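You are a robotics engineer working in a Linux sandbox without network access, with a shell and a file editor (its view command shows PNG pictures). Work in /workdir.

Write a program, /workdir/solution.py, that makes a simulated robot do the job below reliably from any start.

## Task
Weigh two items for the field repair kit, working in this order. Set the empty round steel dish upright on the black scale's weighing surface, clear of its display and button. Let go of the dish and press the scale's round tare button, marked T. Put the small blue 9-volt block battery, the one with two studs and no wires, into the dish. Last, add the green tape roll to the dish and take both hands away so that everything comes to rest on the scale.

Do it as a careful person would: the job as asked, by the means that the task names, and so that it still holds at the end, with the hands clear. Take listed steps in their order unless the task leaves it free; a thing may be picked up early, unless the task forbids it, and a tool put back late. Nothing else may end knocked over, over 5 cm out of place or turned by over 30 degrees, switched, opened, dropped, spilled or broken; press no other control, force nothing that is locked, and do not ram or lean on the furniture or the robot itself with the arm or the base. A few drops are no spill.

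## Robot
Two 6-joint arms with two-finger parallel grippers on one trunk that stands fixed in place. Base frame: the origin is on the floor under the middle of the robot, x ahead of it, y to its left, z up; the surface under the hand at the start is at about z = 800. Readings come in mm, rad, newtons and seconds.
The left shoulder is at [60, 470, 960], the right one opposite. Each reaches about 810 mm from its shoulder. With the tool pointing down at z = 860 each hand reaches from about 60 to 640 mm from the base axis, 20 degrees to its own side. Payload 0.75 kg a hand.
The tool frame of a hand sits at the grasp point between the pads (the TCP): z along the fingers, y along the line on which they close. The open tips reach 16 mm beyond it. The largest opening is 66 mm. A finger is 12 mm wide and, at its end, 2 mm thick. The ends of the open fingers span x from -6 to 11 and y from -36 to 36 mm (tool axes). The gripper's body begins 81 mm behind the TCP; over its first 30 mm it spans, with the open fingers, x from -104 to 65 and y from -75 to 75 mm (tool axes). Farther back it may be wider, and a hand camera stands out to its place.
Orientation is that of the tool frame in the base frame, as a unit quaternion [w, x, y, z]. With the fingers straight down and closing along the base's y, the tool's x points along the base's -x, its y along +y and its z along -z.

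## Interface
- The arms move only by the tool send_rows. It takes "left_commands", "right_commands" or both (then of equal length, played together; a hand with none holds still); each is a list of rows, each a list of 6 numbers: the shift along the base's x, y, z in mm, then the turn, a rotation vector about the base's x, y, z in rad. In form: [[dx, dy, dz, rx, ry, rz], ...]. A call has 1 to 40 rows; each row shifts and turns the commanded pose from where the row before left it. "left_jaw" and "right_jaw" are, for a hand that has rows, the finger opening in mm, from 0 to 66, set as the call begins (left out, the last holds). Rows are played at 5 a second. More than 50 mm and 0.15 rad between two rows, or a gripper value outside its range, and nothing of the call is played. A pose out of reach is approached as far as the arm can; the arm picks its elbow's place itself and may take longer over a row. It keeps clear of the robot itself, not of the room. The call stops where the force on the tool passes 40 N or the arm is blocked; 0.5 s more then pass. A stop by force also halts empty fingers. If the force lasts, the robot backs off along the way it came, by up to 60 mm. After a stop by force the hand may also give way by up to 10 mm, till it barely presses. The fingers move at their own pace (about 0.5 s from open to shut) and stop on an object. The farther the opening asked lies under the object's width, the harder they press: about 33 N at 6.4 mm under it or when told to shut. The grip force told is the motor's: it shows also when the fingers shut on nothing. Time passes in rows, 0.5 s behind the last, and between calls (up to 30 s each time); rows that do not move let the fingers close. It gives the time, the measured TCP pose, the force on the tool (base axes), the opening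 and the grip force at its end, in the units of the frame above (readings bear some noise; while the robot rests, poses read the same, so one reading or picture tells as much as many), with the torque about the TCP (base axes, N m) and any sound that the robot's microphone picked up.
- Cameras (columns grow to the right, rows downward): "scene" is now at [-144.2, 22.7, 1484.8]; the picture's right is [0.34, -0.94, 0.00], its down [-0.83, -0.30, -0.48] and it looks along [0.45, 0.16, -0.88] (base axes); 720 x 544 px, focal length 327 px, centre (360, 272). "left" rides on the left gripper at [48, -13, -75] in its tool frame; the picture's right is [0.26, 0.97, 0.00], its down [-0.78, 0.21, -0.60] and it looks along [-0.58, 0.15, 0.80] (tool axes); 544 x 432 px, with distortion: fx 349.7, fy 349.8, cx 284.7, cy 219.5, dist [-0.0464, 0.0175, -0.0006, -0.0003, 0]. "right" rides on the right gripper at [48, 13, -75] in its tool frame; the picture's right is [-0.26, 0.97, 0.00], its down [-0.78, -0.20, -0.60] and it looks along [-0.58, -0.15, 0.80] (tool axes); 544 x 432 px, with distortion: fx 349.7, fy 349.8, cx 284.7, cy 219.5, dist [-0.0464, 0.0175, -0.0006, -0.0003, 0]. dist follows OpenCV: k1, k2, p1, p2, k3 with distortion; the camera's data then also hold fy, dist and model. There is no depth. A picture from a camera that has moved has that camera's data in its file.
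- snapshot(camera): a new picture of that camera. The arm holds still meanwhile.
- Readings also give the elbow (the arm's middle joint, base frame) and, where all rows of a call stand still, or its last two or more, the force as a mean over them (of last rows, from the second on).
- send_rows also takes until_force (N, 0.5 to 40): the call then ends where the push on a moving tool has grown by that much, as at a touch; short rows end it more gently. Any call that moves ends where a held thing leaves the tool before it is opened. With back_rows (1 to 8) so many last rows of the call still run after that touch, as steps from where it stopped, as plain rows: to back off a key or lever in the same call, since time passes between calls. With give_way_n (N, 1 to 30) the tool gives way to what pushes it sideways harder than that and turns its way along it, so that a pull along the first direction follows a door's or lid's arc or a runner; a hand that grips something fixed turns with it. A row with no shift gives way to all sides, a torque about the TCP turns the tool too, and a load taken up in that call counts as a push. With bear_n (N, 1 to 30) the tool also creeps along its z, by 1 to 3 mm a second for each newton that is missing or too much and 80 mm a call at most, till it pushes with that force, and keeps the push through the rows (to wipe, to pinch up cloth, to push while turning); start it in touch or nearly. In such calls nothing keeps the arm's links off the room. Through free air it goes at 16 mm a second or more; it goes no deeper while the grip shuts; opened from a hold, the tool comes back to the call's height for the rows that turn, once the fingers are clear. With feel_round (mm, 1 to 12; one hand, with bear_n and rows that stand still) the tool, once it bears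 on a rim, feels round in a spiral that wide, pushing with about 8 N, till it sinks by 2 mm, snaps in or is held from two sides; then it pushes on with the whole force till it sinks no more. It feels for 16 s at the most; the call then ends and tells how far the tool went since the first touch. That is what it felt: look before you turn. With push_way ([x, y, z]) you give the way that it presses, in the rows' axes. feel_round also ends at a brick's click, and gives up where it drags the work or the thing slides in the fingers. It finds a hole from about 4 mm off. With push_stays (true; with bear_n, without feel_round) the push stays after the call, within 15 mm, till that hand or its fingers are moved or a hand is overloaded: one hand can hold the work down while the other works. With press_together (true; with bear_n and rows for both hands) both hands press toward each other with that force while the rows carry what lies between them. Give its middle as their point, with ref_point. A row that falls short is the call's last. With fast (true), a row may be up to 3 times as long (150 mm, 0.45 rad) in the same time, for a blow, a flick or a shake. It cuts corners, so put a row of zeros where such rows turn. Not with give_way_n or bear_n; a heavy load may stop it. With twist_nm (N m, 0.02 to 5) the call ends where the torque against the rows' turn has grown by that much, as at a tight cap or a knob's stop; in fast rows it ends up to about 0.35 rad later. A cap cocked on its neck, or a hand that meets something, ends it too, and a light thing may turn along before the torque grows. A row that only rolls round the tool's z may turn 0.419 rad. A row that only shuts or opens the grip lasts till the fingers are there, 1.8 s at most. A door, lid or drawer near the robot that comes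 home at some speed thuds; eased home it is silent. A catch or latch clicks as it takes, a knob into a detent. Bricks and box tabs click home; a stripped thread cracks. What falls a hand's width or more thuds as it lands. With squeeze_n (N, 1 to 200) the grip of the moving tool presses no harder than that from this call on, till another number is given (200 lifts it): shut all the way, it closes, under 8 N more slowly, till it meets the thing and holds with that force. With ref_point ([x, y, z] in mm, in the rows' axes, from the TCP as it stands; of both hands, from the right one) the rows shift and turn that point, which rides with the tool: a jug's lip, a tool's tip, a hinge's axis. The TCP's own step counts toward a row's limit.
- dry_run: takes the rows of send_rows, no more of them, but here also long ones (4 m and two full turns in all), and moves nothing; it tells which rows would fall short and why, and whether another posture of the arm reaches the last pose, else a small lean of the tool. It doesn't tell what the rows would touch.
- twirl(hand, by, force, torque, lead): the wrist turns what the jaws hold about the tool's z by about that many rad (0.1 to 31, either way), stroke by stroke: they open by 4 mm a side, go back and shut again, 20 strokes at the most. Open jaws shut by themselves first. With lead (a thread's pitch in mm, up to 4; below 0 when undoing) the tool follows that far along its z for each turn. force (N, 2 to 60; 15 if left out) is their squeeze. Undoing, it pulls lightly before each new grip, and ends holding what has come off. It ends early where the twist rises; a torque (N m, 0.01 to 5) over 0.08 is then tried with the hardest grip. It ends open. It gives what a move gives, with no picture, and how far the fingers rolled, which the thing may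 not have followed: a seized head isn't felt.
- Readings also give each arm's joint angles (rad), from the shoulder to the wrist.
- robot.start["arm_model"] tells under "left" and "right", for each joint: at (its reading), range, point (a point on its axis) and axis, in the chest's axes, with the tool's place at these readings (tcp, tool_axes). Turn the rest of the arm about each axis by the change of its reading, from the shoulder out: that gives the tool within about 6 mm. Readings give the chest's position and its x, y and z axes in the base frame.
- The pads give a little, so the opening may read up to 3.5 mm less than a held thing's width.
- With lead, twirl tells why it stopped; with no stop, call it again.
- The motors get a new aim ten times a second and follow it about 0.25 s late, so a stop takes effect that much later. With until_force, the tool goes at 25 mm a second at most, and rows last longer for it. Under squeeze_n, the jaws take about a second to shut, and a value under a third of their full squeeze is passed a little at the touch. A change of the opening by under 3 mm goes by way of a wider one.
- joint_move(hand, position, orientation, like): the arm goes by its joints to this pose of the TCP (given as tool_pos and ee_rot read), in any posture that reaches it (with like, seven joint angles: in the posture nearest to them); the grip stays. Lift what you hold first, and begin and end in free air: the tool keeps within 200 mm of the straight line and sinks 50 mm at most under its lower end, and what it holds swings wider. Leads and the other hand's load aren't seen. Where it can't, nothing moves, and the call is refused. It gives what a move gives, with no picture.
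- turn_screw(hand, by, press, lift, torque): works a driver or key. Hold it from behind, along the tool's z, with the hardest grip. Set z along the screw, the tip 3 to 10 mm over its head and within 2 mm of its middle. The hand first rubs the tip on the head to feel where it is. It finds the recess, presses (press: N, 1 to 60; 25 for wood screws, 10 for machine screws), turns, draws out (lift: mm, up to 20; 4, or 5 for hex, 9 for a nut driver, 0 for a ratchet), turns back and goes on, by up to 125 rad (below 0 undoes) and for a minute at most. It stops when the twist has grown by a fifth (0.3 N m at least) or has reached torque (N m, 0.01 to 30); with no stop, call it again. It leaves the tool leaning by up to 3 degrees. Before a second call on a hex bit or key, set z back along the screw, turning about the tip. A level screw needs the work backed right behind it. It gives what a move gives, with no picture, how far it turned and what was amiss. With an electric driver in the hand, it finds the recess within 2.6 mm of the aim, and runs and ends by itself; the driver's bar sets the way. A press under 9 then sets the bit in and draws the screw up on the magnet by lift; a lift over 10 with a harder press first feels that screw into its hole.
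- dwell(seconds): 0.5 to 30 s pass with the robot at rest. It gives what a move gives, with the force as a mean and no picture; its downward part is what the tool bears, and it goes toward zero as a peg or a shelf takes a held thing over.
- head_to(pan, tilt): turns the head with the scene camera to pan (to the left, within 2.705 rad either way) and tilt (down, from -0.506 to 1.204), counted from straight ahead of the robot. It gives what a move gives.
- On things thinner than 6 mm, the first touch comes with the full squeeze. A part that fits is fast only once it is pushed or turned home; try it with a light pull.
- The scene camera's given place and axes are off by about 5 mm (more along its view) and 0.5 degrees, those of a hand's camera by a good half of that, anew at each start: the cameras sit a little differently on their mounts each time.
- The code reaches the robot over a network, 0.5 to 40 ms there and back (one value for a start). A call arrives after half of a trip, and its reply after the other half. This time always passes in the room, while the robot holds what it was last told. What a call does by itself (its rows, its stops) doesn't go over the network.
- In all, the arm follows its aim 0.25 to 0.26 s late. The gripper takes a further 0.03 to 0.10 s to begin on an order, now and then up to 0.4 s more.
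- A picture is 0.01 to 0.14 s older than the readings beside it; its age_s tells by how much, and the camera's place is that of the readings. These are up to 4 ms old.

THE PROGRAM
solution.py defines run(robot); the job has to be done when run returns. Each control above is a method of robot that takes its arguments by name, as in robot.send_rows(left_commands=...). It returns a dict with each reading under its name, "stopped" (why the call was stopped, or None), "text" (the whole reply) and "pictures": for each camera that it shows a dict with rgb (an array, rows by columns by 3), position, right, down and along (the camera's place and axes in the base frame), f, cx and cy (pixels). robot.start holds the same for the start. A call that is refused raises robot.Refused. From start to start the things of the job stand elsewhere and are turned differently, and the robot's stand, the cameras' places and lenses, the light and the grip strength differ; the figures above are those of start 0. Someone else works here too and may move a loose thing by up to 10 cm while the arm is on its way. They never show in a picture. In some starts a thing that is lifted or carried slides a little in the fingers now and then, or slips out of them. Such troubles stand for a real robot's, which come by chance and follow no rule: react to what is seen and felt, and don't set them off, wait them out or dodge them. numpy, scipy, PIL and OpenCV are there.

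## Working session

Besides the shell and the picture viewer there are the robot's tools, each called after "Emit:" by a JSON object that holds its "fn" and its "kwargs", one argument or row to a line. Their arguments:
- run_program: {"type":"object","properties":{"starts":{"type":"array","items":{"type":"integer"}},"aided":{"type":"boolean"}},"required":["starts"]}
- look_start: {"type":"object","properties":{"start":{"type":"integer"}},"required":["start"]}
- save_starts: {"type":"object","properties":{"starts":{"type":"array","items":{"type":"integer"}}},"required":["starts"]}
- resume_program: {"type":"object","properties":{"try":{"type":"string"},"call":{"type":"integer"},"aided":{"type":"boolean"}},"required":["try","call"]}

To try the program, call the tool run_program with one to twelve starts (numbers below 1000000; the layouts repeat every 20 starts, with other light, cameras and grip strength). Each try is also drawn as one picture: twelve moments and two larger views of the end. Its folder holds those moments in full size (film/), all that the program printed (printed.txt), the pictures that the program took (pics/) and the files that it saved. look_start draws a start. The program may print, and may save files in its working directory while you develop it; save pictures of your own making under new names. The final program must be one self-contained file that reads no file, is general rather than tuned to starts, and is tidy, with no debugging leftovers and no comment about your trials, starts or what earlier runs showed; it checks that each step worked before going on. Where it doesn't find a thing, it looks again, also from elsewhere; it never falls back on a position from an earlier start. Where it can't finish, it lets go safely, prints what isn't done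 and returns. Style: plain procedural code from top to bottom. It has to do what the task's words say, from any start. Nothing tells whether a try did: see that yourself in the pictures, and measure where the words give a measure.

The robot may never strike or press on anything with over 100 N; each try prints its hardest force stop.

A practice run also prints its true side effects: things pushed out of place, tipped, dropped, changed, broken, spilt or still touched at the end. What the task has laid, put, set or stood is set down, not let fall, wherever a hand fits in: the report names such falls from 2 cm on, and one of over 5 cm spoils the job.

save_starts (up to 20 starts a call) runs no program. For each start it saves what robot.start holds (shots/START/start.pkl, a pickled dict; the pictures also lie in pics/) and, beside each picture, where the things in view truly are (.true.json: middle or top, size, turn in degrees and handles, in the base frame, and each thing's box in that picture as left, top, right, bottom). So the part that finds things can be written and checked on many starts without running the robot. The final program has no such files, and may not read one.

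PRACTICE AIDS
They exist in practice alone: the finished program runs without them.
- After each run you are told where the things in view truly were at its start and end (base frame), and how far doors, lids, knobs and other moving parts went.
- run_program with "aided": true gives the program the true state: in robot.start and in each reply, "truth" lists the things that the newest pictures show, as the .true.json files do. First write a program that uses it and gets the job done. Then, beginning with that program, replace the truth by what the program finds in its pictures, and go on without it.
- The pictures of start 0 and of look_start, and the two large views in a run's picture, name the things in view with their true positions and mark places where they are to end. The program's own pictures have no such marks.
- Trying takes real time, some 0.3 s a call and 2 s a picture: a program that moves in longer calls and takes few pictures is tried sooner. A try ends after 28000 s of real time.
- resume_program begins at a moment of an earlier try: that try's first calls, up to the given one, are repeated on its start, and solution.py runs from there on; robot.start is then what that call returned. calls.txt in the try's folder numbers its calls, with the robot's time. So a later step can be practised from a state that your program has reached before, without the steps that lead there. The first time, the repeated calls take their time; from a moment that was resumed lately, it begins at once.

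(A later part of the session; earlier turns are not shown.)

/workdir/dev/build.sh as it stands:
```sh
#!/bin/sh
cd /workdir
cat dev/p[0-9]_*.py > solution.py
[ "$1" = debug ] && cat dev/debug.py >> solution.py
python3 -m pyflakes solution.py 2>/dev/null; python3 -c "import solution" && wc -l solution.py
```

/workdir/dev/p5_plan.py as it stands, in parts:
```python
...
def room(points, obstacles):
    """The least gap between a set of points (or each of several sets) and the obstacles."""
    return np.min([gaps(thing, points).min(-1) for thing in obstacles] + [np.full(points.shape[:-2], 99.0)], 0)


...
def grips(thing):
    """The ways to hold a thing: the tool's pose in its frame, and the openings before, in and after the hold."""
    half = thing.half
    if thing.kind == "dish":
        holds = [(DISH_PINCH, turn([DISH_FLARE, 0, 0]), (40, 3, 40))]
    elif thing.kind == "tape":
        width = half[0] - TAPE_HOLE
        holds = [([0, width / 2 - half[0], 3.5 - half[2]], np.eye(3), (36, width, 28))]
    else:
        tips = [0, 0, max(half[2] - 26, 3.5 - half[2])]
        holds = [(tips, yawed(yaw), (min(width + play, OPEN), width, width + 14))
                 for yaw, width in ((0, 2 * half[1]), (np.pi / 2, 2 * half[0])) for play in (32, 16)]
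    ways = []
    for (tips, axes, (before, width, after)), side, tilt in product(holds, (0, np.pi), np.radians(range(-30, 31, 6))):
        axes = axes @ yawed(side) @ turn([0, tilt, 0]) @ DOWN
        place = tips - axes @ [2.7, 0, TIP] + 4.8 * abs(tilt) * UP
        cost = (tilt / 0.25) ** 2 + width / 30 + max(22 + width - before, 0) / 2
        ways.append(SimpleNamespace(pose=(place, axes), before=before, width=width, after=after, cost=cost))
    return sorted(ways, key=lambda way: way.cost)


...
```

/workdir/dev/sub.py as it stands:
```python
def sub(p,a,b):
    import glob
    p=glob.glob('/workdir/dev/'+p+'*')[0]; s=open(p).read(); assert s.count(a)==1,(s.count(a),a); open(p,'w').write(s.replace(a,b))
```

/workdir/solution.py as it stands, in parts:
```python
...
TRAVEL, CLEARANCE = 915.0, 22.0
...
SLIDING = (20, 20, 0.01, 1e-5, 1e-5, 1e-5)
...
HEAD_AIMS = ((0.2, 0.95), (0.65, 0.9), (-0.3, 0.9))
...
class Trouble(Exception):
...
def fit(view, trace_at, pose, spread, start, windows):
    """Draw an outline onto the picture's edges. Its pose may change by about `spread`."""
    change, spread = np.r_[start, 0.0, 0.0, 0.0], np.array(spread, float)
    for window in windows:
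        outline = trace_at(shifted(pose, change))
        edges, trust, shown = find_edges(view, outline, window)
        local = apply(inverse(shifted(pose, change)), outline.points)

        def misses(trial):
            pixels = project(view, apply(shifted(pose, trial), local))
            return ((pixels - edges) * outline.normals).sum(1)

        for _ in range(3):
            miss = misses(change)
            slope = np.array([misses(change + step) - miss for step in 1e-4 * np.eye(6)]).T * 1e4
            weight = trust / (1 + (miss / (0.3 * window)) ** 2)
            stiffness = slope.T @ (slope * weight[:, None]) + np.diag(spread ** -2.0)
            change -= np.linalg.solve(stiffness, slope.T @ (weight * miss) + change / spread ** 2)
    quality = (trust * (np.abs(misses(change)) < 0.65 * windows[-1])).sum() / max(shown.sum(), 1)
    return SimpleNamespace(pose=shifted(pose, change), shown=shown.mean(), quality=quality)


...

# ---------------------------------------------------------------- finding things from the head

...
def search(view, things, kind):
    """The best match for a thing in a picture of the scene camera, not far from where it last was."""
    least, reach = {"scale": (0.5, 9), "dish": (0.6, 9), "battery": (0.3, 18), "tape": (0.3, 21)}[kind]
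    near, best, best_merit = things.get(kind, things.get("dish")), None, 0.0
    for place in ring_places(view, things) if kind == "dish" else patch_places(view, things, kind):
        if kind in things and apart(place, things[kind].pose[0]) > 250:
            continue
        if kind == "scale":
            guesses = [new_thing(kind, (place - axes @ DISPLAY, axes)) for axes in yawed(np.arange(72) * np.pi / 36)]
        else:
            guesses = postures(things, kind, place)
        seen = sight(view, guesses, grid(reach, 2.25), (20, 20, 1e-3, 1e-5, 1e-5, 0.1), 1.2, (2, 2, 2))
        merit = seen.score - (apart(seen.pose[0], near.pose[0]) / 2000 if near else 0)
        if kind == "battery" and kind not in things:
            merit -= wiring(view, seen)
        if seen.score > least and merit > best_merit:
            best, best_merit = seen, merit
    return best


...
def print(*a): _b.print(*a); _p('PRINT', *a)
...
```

```bash
cd /workdir; python3 dev/brief.py 021; grep -h until_force runs/02[01]*/debug.txt runs/019*/debug.txt | cut -c1-150,270-; awk '/TEST DROP battery/{p=1} p{print}' runs/021_start6/debug.txt | grep -v "^  #\|^LOOK\|^SURV\|^CHECK\|^NEXT\|^BRING\|^VIEW" | cut -c1-220 | head -14
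```

```text
021_start0 diL 3 T 1 baL [TEST DROP battery at [386. 180. 874.].] 1 baL> 1 baR [the battery is not where it was.] 1 baL> 1 baR 2 taL> 2 taR 2 | sc0.98@9 di0.52@31 ba0.00@20 ta0.87@47 F33
021_start11 diR [TEST DROP dish at [396. -41. 883.].] diR 3 T 1 baL> 1 baR 2 taL> [the tape is not where it was.] 2 taL> 2 taR [TEST DROP tape at [385. -77. 918.].] 2 taR taR 2 | sc0.96@1 di0.64@20 ba0.79@40 ta0.01@26 F33
021_start16 diL [TEST DROP dish at [415. 110. 881.].] diL 3 T 1 baL [TEST DROP battery at [364. 260. 849.].] 1 baL 2 taL> 2 taR 2 | sc0.99@1 di0.56@6 ba0.74@21 ta0.84@39 F30
021_start3 diL ~0/-9 ~0/-8 diR diR 3 T 1 baL 2 taL> 2 taR 2 | sc0.98@5 di0.63@3 ba0.74@37 ta0.73@38 F37
021_start6 diL [TEST DROP dish at [460.  29. 881.].] diL [the fingers missed the dish.] diL ~0/-16 ~0/-14 3 T 1 baL [TEST DROP battery at [438.  -2. 913.].] 2 baR baR 2 taL> [TEST DROP tape at [461. 306. 837.].] 2 taL> 2 taR 2 | sc0.97@11 di0.41@7 ba0.66@21 ta0.76@46 F29
021_start9 diL [TEST DROP dish at [450. 110. 867.].] diL diR 3 T 1 baL 2 taL> [TEST DROP tape at [378. 301. 842.].] 2 taL> 2 taR 2 | sc0.98@5 di0.60@20 ba0.62@35 ta0.71@42 F37
  #82 t133.4 r n10 d[  0.   0. -25.] got[  1.4   0.7 -11.1] p[294.7, -147.3, 835.5] F[1.7, 2.2, 4.6] w0.2 g25.8 {'until_force': 8} stopped in row 8 (rr along as the tool got ['heard: click']
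  #87 t133.2 r n10 d[  0.   0. -25.] got[ -0.1  -0.1 -12.7] p[298.3, -101.1, 834.2] F[0.6, 1.0, 2.5] w0.0 g25.9 {'until_force': 8} stopped in row 8 (rr along as the tool got ['heard: click']
  #98 t144.9 r n10 d[  0.   0. -25.] got[ -0.5   0.6 -10.1] p[345.6, -102.4, 838.0] F[-0.3, -0.2, 2.1] w0.0 g17.4 {'until_force': 8} stopped in row 7 far along as the tool got ['heard: click']
  #83 t122.1 r n10 d[  0.   0. -25.] got[  1.2   0.3 -11.5] p[295.0, -198.0, 835.7] F[-0.4, 1.0, -0.2] w0.1 g25.4 {'until_force': 8} stopped in row 8 far along as the tool got ['heard: click']
  #88 t140.8 r n10 d[  0.   0. -25.] got[ -0.1  -0.2 -12.7] p[346.9, -101.9, 835.4] F[1.6, 1.6, 2.6] w0.0 g25.6 {'until_force': 8} stopped in row 9 (rr along as the tool got ['heard: click']
  #85 t125.1 r n10 d[  0.   0. -25.] got[  0.8   0.7 -11.2] p[296.8, -198.5, 835.2] F[1.4, 3.4, 1.3] w0.1 g18.1 {'until_force': 8} stopped in row 7 (rr along as the tool got ['heard: click']
  #56 t87.6 r n10 d[  0.   0. -25.] got[  0.2   0.3 -12. ] p[294.7, -145.9, 833.3] F[1.6, 3.2, 4.8] w0.0 g26.1 {'until_force': 8} stopped in row 8 (ri along as the tool got ['heard: click']
  #87 t132.1 r n10 d[  0.   0. -25.] got[ -0.3  -0.1 -10.2] p[298.6, -150.6, 834.4] F[-0.6, 0.3, 0.5] w0.0 g23.8 {'until_force': 8} stopped in row 7 (ar along as the tool got ['heard: click']
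  #78 t128.7 r n10 d[  0.   0. -25.] got[  2.5   2.8 -10.9] p[347.0, -101.6, 838.2] F[-5.2, -5.4, -1.8] w0.0 g23.0 {'until_force': 8} stopped in row 9 far along as the tool got ['heard: click']
  #123 t176.0 r n10 d[  0.   0. -25.] got[  1.7   2.8 -12.3] p[299.6, -99.5, 834.6] F[-0.2, -0.9, -1.8] w0.0 g16.6 {'until_force': 8} stopped in row 8 far along as the tool got ['heard: click']
  #121 t167.9 r n10 d[  0.   0. -25.] got[  0.5   0.5 -12.2] p[347.1, -100.8, 835.2] F[0.2, -1.9, -0.1] w0.2 g20.0 {'until_force': 8} stopped in row 7 far along as the tool got ['heard: click']
  #117 t171.2 r n10 d[  0.   0. -25.] got[  0.1   1.3 -11.8] p[297.6, -94.7, 833.7] F[0.7, 2.2, 2.6] w0.0 g25.6 {'until_force': 8} stopped in row 8 (rr along as the tool got ['heard: click']
  #52 t94.4 r n10 d[  0.   0. -25.] got[  0.3   0.2 -14.3] p[345.5, -199.1, 834.3] F[-0.2, -1.8, 1.9] w0.0 g26.0 {'until_force': 8} stopped in row 8 (ar along as the tool got ['heard: click']
  #48 t90.9 r n10 d[  0.   0. -25.] got[  0.2   0.4 -12.5] p[299.0, -103.0, 834.2] F[0.9, 2.7, 1.9] w0.1 g22.1 {'until_force': 8} stopped in row 8 (ri along as the tool got ['heard: click']
  #51 t88.0 r n10 d[  0.   0. -25.] got[  0.9   0.9 -12.9] p[299.1, -198.6, 834.2] F[0.7, 0.7, 1.7] w0.0 g21.6 {'until_force': 8} stopped in row 8 (ri along as the tool got ['heard: click']
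  #50 t90.8 r n10 d[  0.   0. -25.] got[  0.9   1.2 -10.6] p[294.5, -146.1, 835.8] F[0.4, 0.2, 4.7] w0.0 g26.0 {'until_force': 8} stopped in row 8 (ri along as the tool got ['heard: click']
  #64 t118.6 r n10 d[  0.   0. -25.] got[  0.7   0.2 -14.5] p[294.3, -200.0, 835.6] F[1.1, 1.0, -0.6] w0.0 g25.8 {'until_force': 8} stopped in row 8 (ar along as the tool got ['heard: click']
  #53 t97.9 r n10 d[  0.   0. -25.] got[  0.8   2.7 -11.4] p[295.3, -144.6, 835.1] F[1.0, 2.1, 5.2] w0.0 g26.3 {'until_force': 8} stopped in row 8 (ri along as the tool got ['heard: click']
  #54 t97.6 r n10 d[  0.   0. -25.] got[  1.6   2.2 -13.4] p[347.4, -99.7, 835.6] F[-0.9, -2.0, 0.6] w0.0 g25.5 {'until_force': 8} stopped in row 8 (rr along as the tool got ['heard: click']
  #88 t130.5 r n10 d[  0.   0. -25.] got[  1.   -0.3 -11.9] p[296.8, -199.1, 835.2] F[0.2, 0.8, 3.6] w0.0 g19.1 {'until_force': 8} stopped in row 8 (rr along as the tool got ['heard: click']
PRINT Trying again, as TEST DROP battery at [438.  -2. 913.].
   scene sc[442 -46 808]s0.59 di[467 -38 839]e[12 11  0]s0.73 ba[437 -35 840]e[12  6 -1]lyings0.60 ta[504 418 809]e[16  9  0]s0.78
SEE 19 #161 right scale p[442.3 -46.2 809.3] d[ 0.2 -0.6  0.8] r[ 0.1 -0.5 -0.2] half[110.  85.   9.] s0.79 q0.98 v0.76 true [430.0, -50.0, 809.0] tilt 0 err[12.3  3.8  0.3]
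   arm shift [14.2  6.3  5.3] twist [-2.3  0.2 -1.2] mount [ 50.9  12.5 -71.2] 0.99
SEE 20 #161 right dish p[465.8 -45.2 841.7] d[-1.4 -7.5  3.2] r[-0.3 -0.1 -0. ] half[75. 75. 21.] s0.90 q0.95 v1.00 true [455.0, -49.0, 839.0] tilt 0 err[10.8  3.8  2.7]
SEE 21 #161 right battery p[441.2 -35.  839.6] d[-24.6  10.1  -0. ] r[-0.  -0.   3.1] half[22.5 13.1  8.6] s0.78 q0.66 v1.00 true [425.0, -41.0, 841.0] tilt 90 err[16.2  6.  -1.4]
GLYPHS 2
CHOOSE_WAY battery
WAY battery right final_spots c12.9 lean24 [485. -12. 840.]
STEP battery t 237.8
CHOOSE_WAY battery
WAY battery right final_spots c12.9 lean24 [485. -12. 840.]
PICK battery .
SEE 22 #163 right battery p[439.3 -26.5 844.1] d[-1.9  8.5 -0. ] r[ 0.  -0.   3.7] half[22.5  8.6 13.1] s0.74 q0.82 v1.00 true [425.0, -41.0, 841.0] tilt 90 err[14.3 14.5  3.1]
```

```bash
cd /workdir; awk '/TEST DROP battery/{p=1} /^STEP tape/{if(p)exit} p{print}' runs/021_start6/debug.txt | grep -v "^LOOK\|^SURV\|^CHECK\|^NEXT\|^BRING\|^VIEW\|^CHOOSE" | cut -c1-200 | sed -n '16,110p'
```

```text
  #162 t247.6 r n16 d[ 149.6  -56.  -100.5] got[ 144.9  -51.8 -100.9] p[451.1, -108.8, 942.5] F[-20.0, -13.4, -4.3] w66.0 g0.1   
SEE 22 #163 right battery p[439.3 -26.5 844.1] d[-1.9  8.5 -0. ] r[ 0.  -0.   3.7] half[22.5  8.6 13.1] s0.74 q0.82 v1.00 true [425.0, -41.0, 841.0] tilt 90 err[14.3 14.5  3.1]
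   arm shift [14.2  6.3  5.3] twist [-2.3  0.2 -1.2] mount [ 50.9  12.5 -71.2] 0.99
  #164 t250.5 r n3 d[-22.4  70.6 -21.7] got[-19.5  66.1 -24.3] p[431.6, -42.7, 918.2] F[-18.9, -16.6, -2.0] w66.0 g0.1   
  #165 t251.3 r n1 d[ -2.9   4.5 -32.4] got[  0.4   7.5 -26.9] p[432.0, -35.2, 891.3] F[5.0, 2.7, 5.7] w66.0 g0.0   
  #166 t252.0 r n1 d[-3.3 -3.  -5.5] got[-4.9 -3.2 -9.2] p[427.1, -38.4, 882.1] F[7.8, 4.7, 3.2] w66.0 g0.0   
  #167 t252.7 r n1 d[1.6 0.2 3.7] got[-0.9 -0.5 -0.3] p[426.2, -38.9, 881.8] F[-17.4, -14.5, -1.9] w66.0 g0.1   
  #168 t253.4 r n1 d[2.5 0.7 4. ] got[1.1 1.2 5.2] p[427.3, -37.7, 887.0] F[-14.0, -10.3, -1.0] w66.0 g0.0   
SEE 23 #169 right battery p[439.7 -28.7 844.1] d[ 0.3 -2.2  0. ] r[-0.  -0.   0.4] half[22.5  8.6 13.1] s0.69 q0.68 v1.00 true [425.0, -41.0, 841.0] tilt 90 err[14.7 12.3  3.1]
   arm shift [14.2  6.3  5.3] twist [-2.3  0.2 -1.2] mount [ 50.9  12.5 -71.2] 0.99
  #170 t254.4 r n1 d[ 1.7 -2.6 -6.2] got[ 2.2  0.1 -1.2] p[429.5, -37.6, 885.8] F[3.2, 3.2, 4.2] w66.0 g0.0   
  #171 t255.2 r n1 d[-0.5 -2.7 -5. ] got[ 0.1 -2.2 -5.5] p[429.6, -39.8, 880.3] F[6.6, 4.4, 3.9] w66.0 g0.1   
  #172 t256.1 r n2 d[ -0.6  -0.5 -20. ] got[  0.   -2.  -17.7] p[429.6, -41.8, 862.6] F[1.2, 0.5, 4.8] w66.0 g0.1   
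  #173 t258.2 r n8 d[0. 0. 0.] got[ 1.2  0.2 -6.6] p[430.8, -41.6, 856.0] F[-3.4, -2.2, 9.0] w66.1 g0.3 {'bear_n': 3, 'push_way': [0, 0, -1]}  
  #174 t260.3 r n8 d[0. 0. 0.] got[0.1 0.  0. ] p[430.9, -41.6, 856.0] F[-4.6, -4.7, 7.9] w66.1 g0.1 {'bear_n': 3, 'push_way': [0, 0, -1]}  
  #175 t261.0 r n1 d[0. 0. 6.] got[-0.1  0.   0.1] p[430.8, -41.6, 856.1] F[-1.0, 0.4, 2.8] w66.1 g0.6   
  #176 t262.5 r n4 d[0. 0. 0.] got[ 0.1 -0.3  0. ] p[430.9, -41.9, 856.1] F[11.3, 8.0, 5.3] w47.7 g25.1 {'right_jaw': 0.0}  
  #177 t263.7 r n3 d[ 0.  0. 22.] got[-5.1 -4.5  3.7] p[425.8, -46.4, 859.8] F[-8.8, -7.5, -4.9] w47.5 g25.2   
  #178 t264.8 r n3 d[ 5.1  4.5 18.3] got[ 6.6  4.6 12. ] p[432.4, -41.8, 871.8] F[-4.8, -4.2, -7.4] w47.5 g24.9   
  #179 t265.5 r n1 d[-1.5 -0.1  6.3] got[1.2 1.1 5.4] p[433.6, -40.7, 877.2] F[21.3, 16.5, -3.0] w47.5 g25.6   
PUT right .
CARRY right .
  #180 t266.5 r n2 d[ 0.   0.  31.9] got[-0.3  0.9 27.5] p[433.3, -39.8, 904.7] F[-1.6, -1.0, -9.3] w47.5 g25.0   
HOLD battery #181 slide 0 true -4 tilt 89
  #182 t269.4 r n11 d[32.8 13.6  4.4] got[30.9 12.5  6.9] p[464.2, -27.3, 911.6] F[5.5, 4.3, -5.1] w47.5 g24.6   
HOLD battery #183 slide 0 true 1 tilt 93
SEE 24 #183 right dish p[476.1 -35.1 838.5] d[10.3 10.   0. ] r[-0. -0.  0.] half[75. 75. 21.] s0.50 q0.65 v0.24 true [454.0, -50.0, 839.0] tilt 0 err[22.1 14.9 -0.5]
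  #184 t270.3 r n1 d[1.9 1.1 0. ] got[2.5 4.3 0.8] p[466.7, -23.0, 912.4] F[18.4, 18.5, -1.9] w47.8 g24.6   
  #185 t271.3 r n1 d[-0.6 -3.2 -0.8] got[-0.4 -2.5 -0.6] p[466.3, -25.5, 911.8] F[17.2, 17.0, -2.5] w47.4 g25.0   
  #186 t273.0 r n6 d[ -0.2  -0.7 -45.7] got[  0.5  -0.9 -18.3] p[466.8, -26.4, 893.5] F[2.3, 3.0, 5.4] w47.4 g24.8   
  #187 t274.3 r n4 d[ -0.7   0.2 -27.4] got[ -2.4  -3.1 -32.8] p[464.4, -29.5, 860.7] F[-15.7, -15.5, 0.0] w47.4 g25.4   
  #188 t275.0 r n1 d[1.7 3.3 5.4] got[2.9 2.4 4.3] p[467.3, -27.1, 865.0] F[-14.5, -14.5, -0.3] w47.4 g25.4   
LET_GO right
  #189 t277.1 r n8 d[0. 0. 0.] got[  3.8   3.8 -12.5] p[471.1, -23.3, 852.5] F[4.3, 4.0, 10.3] w47.4 g25.8 {'bear_n': 3, 'push_way': [0, 0, -1]}  
  #190 t279.3 r n8 d[0. 0. 0.] got[ 0.1  0.2 -0.1] p[471.2, -23.1, 852.4] F[3.9, 4.3, 7.5] w47.4 g24.7 {'bear_n': 3, 'push_way': [0, 0, -1]}  
  #191 t281.6 r n4 d[0. 0. 0.] got[0.2 0.3 0.3] p[471.4, -22.8, 852.7] F[5.2, 4.4, 1.7] w58.5 g0.1 {'right_jaw': 59.0}  
  #192 t282.5 r n2 d[ 0.  0. 57.] got[-6.1 -4.7 21.1] p[465.3, -27.5, 873.8] F[-1.3, -0.1, -8.7] w58.5 g0.1   
  #193 t283.5 r n2 d[ 6.1  4.7 35.9] got[ 7.   4.  35.2] p[472.3, -23.5, 909.0] F[0.4, 0.2, -7.9] w58.5 g0.0   
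  #194 t287.4 r n17 d[-186.5 -542.8  115.7] got[-183.5 -535.7  146.4] p[288.8, -559.2, 1055.4] F[-6.2, 2.1, -8.9] w58.5 g0.1   
  #195 t288.1 r n1 d[ -3.   -7.1 -30.7] got[ -2.2  -8.3 -21.8] p[286.6, -567.5, 1033.6] F[0.6, 1.3, 7.0] w58.5 g0.0   
  #196 t289.6 r n4 d[0. 0. 0.] got[-0.7 -1.  -2.1] p[285.9, -568.5, 1031.5] F[0.6, 2.1, 5.6] w65.7 g0.1 {'right_jaw': 66.0}  
   scene sc[442 -46 808]s0.59 di[468 -38 839]e[14 12  0]s0.76 ba[492 -13 840]e[23  5 -1]lyings0.72 ta[504 419 809]e[16 10  0]s0.78
  #199 t300.9 r n15 d[ 18.5 516.9  16.9] got[ 18.6 514.2  11.2] p[304.4, -54.3, 1042.5] F[-10.8, -18.5, -9.4] w65.7 g0.0   
SEE 25 #200 right scale p[442.5 -45.7 808.5] d[ 0.3 -0.1 -0. ] r[ 0.1 -0.   0. ] half[110.  85.   9.] s0.80 q0.99 v0.74 true [430.0, -50.0, 809.0] tilt 0 err[12.5  4.3 -0.5]
   arm shift [14.2  7.   5.4] twist [-2.3  0.4 -1.3] mount [ 50.9  12.5 -71.2] 0.99
SEE 26 #200 right dish p[465.8 -45.4 841.2] d[-1.9 -7.9  2.7] r[-0.4 -0.1 -0. ] half[75. 75. 21.] s0.91 q0.96 v1.00 true [454.0, -50.0, 839.0] tilt 0 err[11.8  4.6  2.2]
SEE 27 #200 right battery p[487.  -13.5 839.6] d[21.1 31.9 -0. ] r[0.  0.  0.8] half[22.5 13.1  8.6] s0.83 q0.93 v1.00 true [469.0, -18.0, 841.0] tilt 90 err[18.   4.5 -1.4]
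GLYPHS 2
```

```bash
cd /workdir; cat > dev/blind.py <<'E'


# ================= fallback test
_search2 = search
def search(view, things, kind):
    if view.free.shape[1] > 700 and kind in ('battery', 'tape') and kind not in things: return None
    return _search2(view, things, kind)
E
dev/build.sh debug; cat dev/blind.py >> solution.py
```

```text
1247 solution.py
```

Emit:
{"fn": "run_program", "kwargs": {
  "starts": [15,13],
  "aided": true
}}

```text
start 15: the program ran to its end; ended at 254 s after 167 calls; force stops 0; side effects: none; picture: runs/022_start15/film.png
truly, at the start (base frame, mm): parts dish middle [325.0, 160.0, 821.0], turned -82.0 degrees; parts scale pan top [398.0, -50.0, 818.0], turned -90.0 degrees; parts scale tare button middle [294.0, -105.0, 819.0], slid to -0.0 (shut 0.0, open 2.0); block battery middle [250.0, 434.0, 824.0], turned 53.0 degrees; insulating tape middle [454.0, 431.0, 809.0], turned -180.0 degrees; bare spare frame middle [585.0, -504.0, 801.0], turned -70.0 degrees; bare spare frame middle [584.0, -630.0, 801.0], turned -20.0 degrees; yellow spare pack middle [670.0, -365.0, 808.0], turned 0.0 degrees; spare distance sensor middle [700.0, -495.0, 802.0], turned -104.0 degrees; blue spare pack middle [670.0, -295.0, 808.0], turned 0.0 degrees; spare distance sensor middle [725.0, -450.0, 802.0], turned -82.0 degrees; spare controller board middle [715.0, -595.0, 806.0], turned -80.0 degrees; black spare pack lead middle [736.0, -371.0, 803.0]; red spare pack lead middle [736.0, -359.0, 803.0]; M3 screw middle [565.0, 586.0, 803.0], turned -160.0 degrees; black spare pack lead middle [736.0, -301.0, 803.0]
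truly, at the end (base frame, mm): parts dish middle [395.0, -47.0, 839.0], turned -53.0 degrees; parts scale pan top [398.0, -50.0, 818.0], turned -90.0 degrees; parts scale tare button middle [294.0, -105.0, 819.0], slid to -0.0 (shut 0.0, open 2.0); block battery middle [377.0, -17.0, 856.0], turned -60.0 degrees; insulating tape middle [389.0, -74.0, 841.0], turned 131.0 degrees; bare spare frame middle [585.0, -504.0, 801.0], turned -70.0 degrees; bare spare frame middle [584.0, -630.0, 801.0], turned -20.0 degrees; flux brush middle [579.0, 700.0, 805.0], turned -10.0 degrees
truly, parts that move: parts scale tare button slides from 0 (shut) to 2 (open) mm: -0 at the start, -0 to 2 on the way, -0 at the end
END calls 167 cpu 47

start 13: the program ran to its end; ended at 361 s after 244 calls; force stops 0; side effects: none; picture: runs/022_start13/film.png
truly, at the start (base frame, mm): parts dish middle [302.0, -7.0, 821.0], turned -158.0 degrees; parts scale pan top [398.0, -200.0, 818.0], turned -90.0 degrees; parts scale tare button middle [294.0, -255.0, 819.0], slid to -0.0 (shut 0.0, open 2.0); block battery middle [251.0, 293.0, 824.0], turned 142.0 degrees; insulating tape middle [459.0, 85.0, 809.0], turned -69.0 degrees; parts scale middle [380.0, -200.0, 809.0], turned -90.0 degrees; clear balance plug middle [666.0, 26.0, 848.0], turned -151.0 degrees; black sleeved pack cable middle [654.0, -12.0, 834.0]; red balance lead middle [671.0, 0.0, 845.0]; LED strip offcut middle [644.0, -12.0, 804.0]; purple battery pack middle [669.0, -45.0, 843.0], turned -88.0 degrees; black pack lead middle [674.0, -52.0, 851.0]; red pack lead middle [675.0, -52.0, 852.0]; axle carrier middle [676.0, -43.0, 823.0], turned -89.0 degrees; red battery plug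 middle [658.0, -109.0, 846.0], turned 162.0 degrees; sleeved voltage regulator middle [695.0, -45.0, 840.0], turned -90.0 degrees
truly, at the end (base frame, mm): parts dish middle [396.0, -200.0, 839.0], turned 167.0 degrees; parts scale pan top [398.0, -200.0, 818.0], turned -90.0 degrees; parts scale tare button middle [294.0, -255.0, 819.0], slid to -0.0 (shut 0.0, open 2.0); block battery middle [364.0, -223.0, 856.0], turned 31.0 degrees; insulating tape middle [414.0, -197.0, 841.0], turned -84.0 degrees; bare spare frame middle [585.0, -654.0, 801.0], turned -70.0 degrees; purple pasted board middle [565.0, 665.0, 806.0], turned -98.0 degrees; flux brush middle [579.0, 550.0, 805.0], turned -10.0 degrees; blue heat-proof board middle [575.0, 730.0, 802.0], turned -90.0 degrees; sponge middle [300.0, 900.0, 816.0]; green power board middle [575.0, 770.0, 809.0], turned -84.0 degrees; bare spare frame middle [584.0, -780.0, 801.0], turned -20.0 degrees; parts scale middle [380.0, -200.0, 809.0], turned -90.0 degrees; yellow spare pack middle [670.0, -515.0, 808.0], turned 0.0 degrees; flux remover spray middle [400.0, 970.0, 912.0], turned -70.0 degrees; blue spare pack middle [670.0, -445.0, 808.0], turned 0.0 degrees
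truly, parts that move: parts scale tare button slides from 0 (shut) to 2 (open) mm: -0 at the start, -0 to 2 on the way, -0 at the end
Trying again, as the tape is not where it was.
END calls 244 cpu 78
```

```bash
cd /workdir; python3 dev/brief.py 022; for s in 15 13; do awk '/^STEP/{exit} {print}' runs/022_start$s/debug.txt | cut -c1-200; done
```

```text
022_start13 diR diR 3 T 1 baL> 1 baR 2 taL> [the tape is not where it was.] 2 taR 2 | ba0.00@2 ta0.00@30 sc0.97@8 di0.70@24 F34
022_start15 diL 3 T 1 baL 2 taL 2 | ba0.00@2 ta0.87@27 sc0.99@4 di0.78@5 F29
NEXT_STEP
SURVEY
  #1 t1.6 l n5 d[ -42.7  110.2 -113.9] got[ -40.8  108.6 -113. ] p[301.9, 558.4, 1030.9] F[12.5, 2.8, 4.3] w66.0 g0.1   
  #3 t3.4 r n4 d[-96.  -88.6  -6.4] got[-93.2 -86.7  -6. ] p[302.8, -558.1, 1030.4] F[12.1, -3.2, 5.7] w65.9 g0.3   
  #11 t18.6 l n8 d[ 129.8 -229.8   50.4] got[ 126.3 -228.2   49. ] p[426.5, 331.6, 1078.6] F[-12.9, 5.2, -8.8] w66.0 g0.0   
  #12 t20.9 r n8 d[129.4 228.8  51.2] got[129.4 230.9  48.8] p[430.0, -327.9, 1077.6] F[-16.0, -7.5, -10.9] w65.9 g0.1   
  #19 t27.6 r n8 d[-130.7 -233.   -48.9] got[-132.  -236.3  -47.1] p[298.7, -563.3, 1031.8] F[12.4, -4.3, 6.6] w65.9 g0.0   
  #20 t30.4 l n11 d[-187.6 -309.9  -34.5] got[-186.1 -306.   -34.6] p[241.5, 23.9, 1044.9] F[-7.1, 19.4, -8.8] w66.0 g0.0   
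  #22 t32.2 l n6 d[ -1.5 196.1   0.1] got[ -0.1 188.9  -6. ] p[241.4, 212.8, 1038.9] F[6.7, -12.0, 4.9] w66.0 g0.0   
SEE 1 #23 left battery p[241.5 438.1 822.5] d[-2.   0.8 -0. ] r[-0.   0.  -2.3] half[13.1  8.6 22.5] s0.53 q0.87 v0.76 true [250.0, 434.0, 824.0] tilt 0 err[-8.5  4.1 -1.5]
SEE 2 #23 left battery p[580.5 724.7 822.5] d[0. 0. 0.] r[0. 0. 0.] half[13.1  8.6 22.5] s0.00 q0.00 v0.00 true [250.0, 434.0, 824.0] tilt 0 err[330.5 290.7  -1.5]
  #24 t34.9 l n7 d[ 143.5 -172.8   -0.2] got[ 142.4 -169.5    2.1] p[383.8, 43.3, 1041.0] F[-14.9, 18.0, -8.5] w66.0 g0.1   
  #26 t36.8 l n5 d[ 16.2 176.7   4. ] got[ 18.8 173.4  -5.8] p[402.6, 216.7, 1035.2] F[15.4, -11.6, 2.6] w66.0 g0.0   
  #27 t37.5 l n1 d[-2.6  3.3  9.8] got[-1.1  3.3 10.3] p[401.5, 220.0, 1045.5] F[12.8, -10.1, 1.2] w66.0 g0.1   
SEE 3 #28 left tape p[445.7 430.9 809.5] d[ 3.9 10.5 -0. ] r[ 0.  -0.   4.2] half[30.9 30.9  9.5] s0.85 q0.99 v1.00 true [454.0, 431.0, 809.0] tilt 0 err[-8.3 -0.1  0.5]
   scene sc[384 -42 809]e[4 8 0]s0.71 di[329 171 821]e[ 4 11  0]s0.86 ba[242 438 822]e[-8  4 -2]s0.53 ta[446 431 809]e[-8  0  0]s0.85
NEXT_STEP
SURVEY
  #1 t3.2 l n13 d[-36.7 451.3   3.1] got[-41.5 450.    7.6] p[295.2, 558.7, 1034.5] F[-9.9, -4.1, -7.1] w66.0 g0.0   
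  #3 t6.7 r n13 d[  38.4 -434.7  -69.7] got[  35.3 -431.9  -64.1] p[296.9, -557.2, 1035.6] F[-9.9, 4.1, -5.5] w66.2 g0.1   
  #11 t22.4 l n8 d[ 133.5 -230.6   44.1] got[ 135.1 -228.6   41.6] p[431.6, 332.0, 1077.5] F[-13.9, 5.6, -9.6] w66.0 g0.0   
  #12 t24.6 r n8 d[131.2 229.7  42.9] got[129.7 226.2  39. ] p[428.5, -333.5, 1076.1] F[-14.0, -5.5, -10.0] w66.2 g0.1   
  #19 t31.4 r n8 d[-129.4 -227.9  -47.1] got[-125.4 -223.4  -51. ] p[304.0, -555.5, 1026.1] F[12.4, -3.4, 5.4] w66.2 g0.1   
  #20 t34.1 l n11 d[-192.8 -310.2  -33.7] got[-190.5 -309.   -36.3] p[242.3, 21.2, 1042.4] F[-8.2, 21.7, -10.8] w66.0 g0.2   
SEE 1 #21 left battery p[269.4 303.9 822.5] d[-4.4 20.9  0. ] r[-0.  -0.  -2.5] half[13.1  8.6 22.5] s0.37 q1.00 v0.25 true [251.0, 293.0, 824.0] tilt 0 err[18.4 10.9 -1.5]
SEE 2 #21 left battery p[646.4 577.3 822.5] d[0. 0. 0.] r[0. 0. 0.] half[13.1  8.6 22.5] s0.00 q0.00 v0.00 true [251.0, 293.0, 824.0] tilt 0 err[395.4 284.3  -1.5]
SEE 3 #21 left tape p[470.9  84.4 809.5] d[15.6  4.6  0. ] r[ 0.  -0.  -1.9] half[30.9 30.9  9.5] s0.75 q1.00 v1.00 true [459.0, 85.0, 809.0] tilt 0 err[11.9 -0.6  0.5]
   scene sc[ 383 -202  808]e[ 3 -2 -1]s0.75 di[307  -9 821]e[ 5 -2  0]s0.82 ba[269 304 823]e[18 11 -1]s0.37 ta[471  84 810]e[12 -1  1]s0.75
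```

```bash
cd /workdir; dev/build.sh; python3 - <<'E'
import ast,re,collections
src=open('solution.py').read(); t=ast.parse(src)
loads=collections.Counter(n.id for n in ast.walk(t) if isinstance(n,ast.Name) and isinstance(n.ctx,ast.Load))
tops=[]
for n in t.body:
    if isinstance(n,(ast.FunctionDef,ast.ClassDef)): tops.append(n.name)
    elif isinstance(n,ast.Assign): tops+=[x.id for x in ast.walk(n) if isinstance(x,ast.Name) and isinstance(x.ctx,ast.Store)]
    elif isinstance(n,(ast.Import,ast.ImportFrom)): tops+=[a.asname or a.name for a in n.names]
print('unused top',[x for x in tops if not loads[x]])
for f in ast.walk(t):
    if isinstance(f,ast.FunctionDef):
        st={x.id for x in ast.walk(f) if isinstance(x,ast.Name) and isinstance(x.ctx,ast.Store)}|{a.arg for a in f.args.args}
        ld={x.id for x in ast.walk(f) if isinstance(x,ast.Name) and isinstance(x.ctx,ast.Load)}
        if st-ld-{'_'}: print(f.name,'unused',st-ld)
        if st&set(tops): print(f.name,'shadows',st&set(tops))
print([ (i+1,len(l)) for i,l in enumerate(src.split('\n')) if len(l)>120])
print(re.findall(r'.*(?:truth|open\(|pickle|debug|start).*',src))
E
sed -n 1,48p solution.py
```

```text
1165 solution.py
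unused top ['run']
fit shadows {'miss'}
grips shadows {'holds'}
[]
['def fit(view, trace_at, pose, spread, start, windows):', '    change, spread = np.r_[start, 0.0, 0.0, 0.0], np.array(spread, float)', '    start = shifts[match(view, slopes(view, 2.5), trace_fingers(view, origin, opening), shifts).argmax()]', '               (4, 4, 4, 1e-5, 1e-5, 1e-5), start, (6, 4, 3, 2))', '    job = SimpleNamespace(robot=robot, reading=robot.start, arms=arms, things={}, scene=None, checked=None,']
"""Weigh a block battery and a tape roll in a steel dish on a tared scale.

The scene camera finds the things, and the hand cameras measure them from close by, by fitting
their known outlines. Each such look also tells how far that hand is from where its motors say.
Lengths are in mm and angles in rad. A pose is a pair (position, rotation matrix).
"""
from itertools import islice, product
from types import SimpleNamespace

import cv2
import numpy as np
from scipy.ndimage import map_coordinates
from scipy.spatial.transform import Rotation

BENCH = 800.0
UP = np.array([0.0, 0.0, 1.0])
HANDS = ("left", "right")
SHOULDER = {"left": np.array([60.0, 470.0, 960.0]), "right": np.array([60.0, -470.0, 960.0])}
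DOWN = np.diag([-1.0, 1.0, -1.0])
WRIST, REACH = 200.0, 580.0
TIP, OPEN, SHUT = 17.6, 66.0, 1.2
STILL = [[0.0] * 6]
TRAVEL, CLEARANCE = 915.0, 22.0
PARKING = np.array([[300.0, 560.0, 1030.0], [430.0, 330.0, 1080.0]])

# Half sizes, and places in a thing's own frame, which sits at its middle.
HALF = {"scale": (110.0, 85.0, 9.0), "dish": (75.0, 75.0, 21.0),
        "battery": (13.1, 8.6, 22.5), "tape": (30.9, 30.9, 9.5)}
PAN, BUTTON = np.array([18.0, 0.0, 9.0]), np.array([-86.0, -55.0, 12.0])
DISPLAY, DISPLAY_HALF = np.array([-86.0, 0.0, 9.5]), (12.5, 31.0)
DISH_FOOT, DISH_FLOOR = 66.0, 13.5
DISH_WALL = (66.0, 72.5), (-7.5, 21.0)
DISH_PINCH, DISH_FLARE = np.array([0.0, -66.2, 0.0]), 0.31
TAPE_HOLE, TAPE_CORE = 17.0, 20.6
SEATS = {"battery": (38,), "tape": (14, 23)}

# Where a thing shows best in the left tool's frame, and how far a fit may shift and turn it.
LOOKOUT = {"scale": (-120, 30, 245), "dish": (-65, 20, 180), "battery": (-25, 15, 130), "tape": (-25, 15, 130)}
SPREAD = {"scale": (20, 20, 8, 0.04, 0.04, 0.1), "dish": (20, 20, 3, 0.015, 0.015, 1e-5),
          "battery": (20, 20, 0.01, 1e-5, 1e-5, 0.1), "tape": (20, 20, 2, 0.004, 0.004, 1e-5)}
SLIDING = (20, 20, 0.01, 1e-5, 1e-5, 1e-5)
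CLOSE_SPREAD = {**SPREAD, "scale": (20, 20, 3, 0.01, 0.01, 0.015), "dish": SLIDING}
HEAD_AIMS = ((0.2, 0.95), (0.65, 0.9), (-0.3, 0.9))
GREY, GREEN_HUE, BLUE_HUE, RED_HUE = range(4)

STEPS = {"dish": "set the dish on the scale", "tare": "tare the scale",
         "battery": "put the battery into the dish", "tape": "add the tape roll"}
```

```bash
cd /workdir; python3 - <<'E'
exec(open('dev/sub.py').read())
sub('p1_','''BENCH = 800.0
UP = np.array([0.0, 0.0, 1.0])
HANDS = ("left", "right")
''','''BENCH = 800.0
UP = np.array([0.0, 0.0, 1.0])

# The arms: how far the wrist lies behind the TCP and reaches, the fingertips' lead, and the openings.
HANDS = ("left", "right")
''')
sub('p1_','''STILL = [[0.0] * 6]
TRAVEL, CLEARANCE''','''STILL = [[0.0] * 6]

# The height of an empty hand's travel, the room left under a load, and where the left hand waits.
TRAVEL, CLEARANCE''')
sub('p1_','''SEATS = {"battery": (38,), "tape": (14, 23)}
''','''
# How far from the dish's middle the two items may be set, so that both have room.
SEATS = {"battery": (38,), "tape": (14, 23)}
''')
sub('p1_','''"dish": SLIDING}
HEAD_AIMS''','''"dish": SLIDING}

HEAD_AIMS''')
sub('p2_','''            miss = misses(change)
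            slope = np.array([misses(change + step) - miss for step in 1e-4 * np.eye(6)]).T * 1e4
            weight = trust / (1 + (miss / (0.3 * window)) ** 2)
''','''            error = misses(change)
            slope = np.array([misses(change + step) - error for step in 1e-4 * np.eye(6)]).T * 1e4
            weight = trust / (1 + (error / (0.3 * window)) ** 2)
''')
sub('p2_','(weight * miss)','(weight * error)')
s=open('dev/p5_plan.py').read().replace('holds = [','pinches = [').replace('product(holds,','product(pinches,').replace('\n                 for yaw, width in','\n                   for yaw, width in')
s=s.replace('''    ways = []
    for (tips, axes, (before, width, after)), side, tilt in product(pinches, (0, np.pi), np.radians(range(-30, 31, 6))):''','''    ways, tilts = [], np.radians(range(-30, 31, 6))
    for (tips, axes, (before, width, after)), side, tilt in product(pinches, (0, np.pi), tilts):''')
open('dev/p5_plan.py','w').write(s)
sub('p3_','in a picture of the scene camera, not far','in a picture of the bench, not far')
sub('p3_','finding things from the head','finding things on the bench')
E
dev/build.sh; awk 'length>120{print FNR": "length}' solution.py; tail -5 solution.py; md5sum solution.py
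```

```text
1172 solution.py
            park(job, hand)
    except Trouble as trouble:
        print(f"The hands are not clear, as {trouble}.")
    if step:
        print("Not done:", "; ".join(list(STEPS.values())[list(STEPS).index(step):]))
cd6462be248e9f02d0a2900ff0583fd4  solution.py
```

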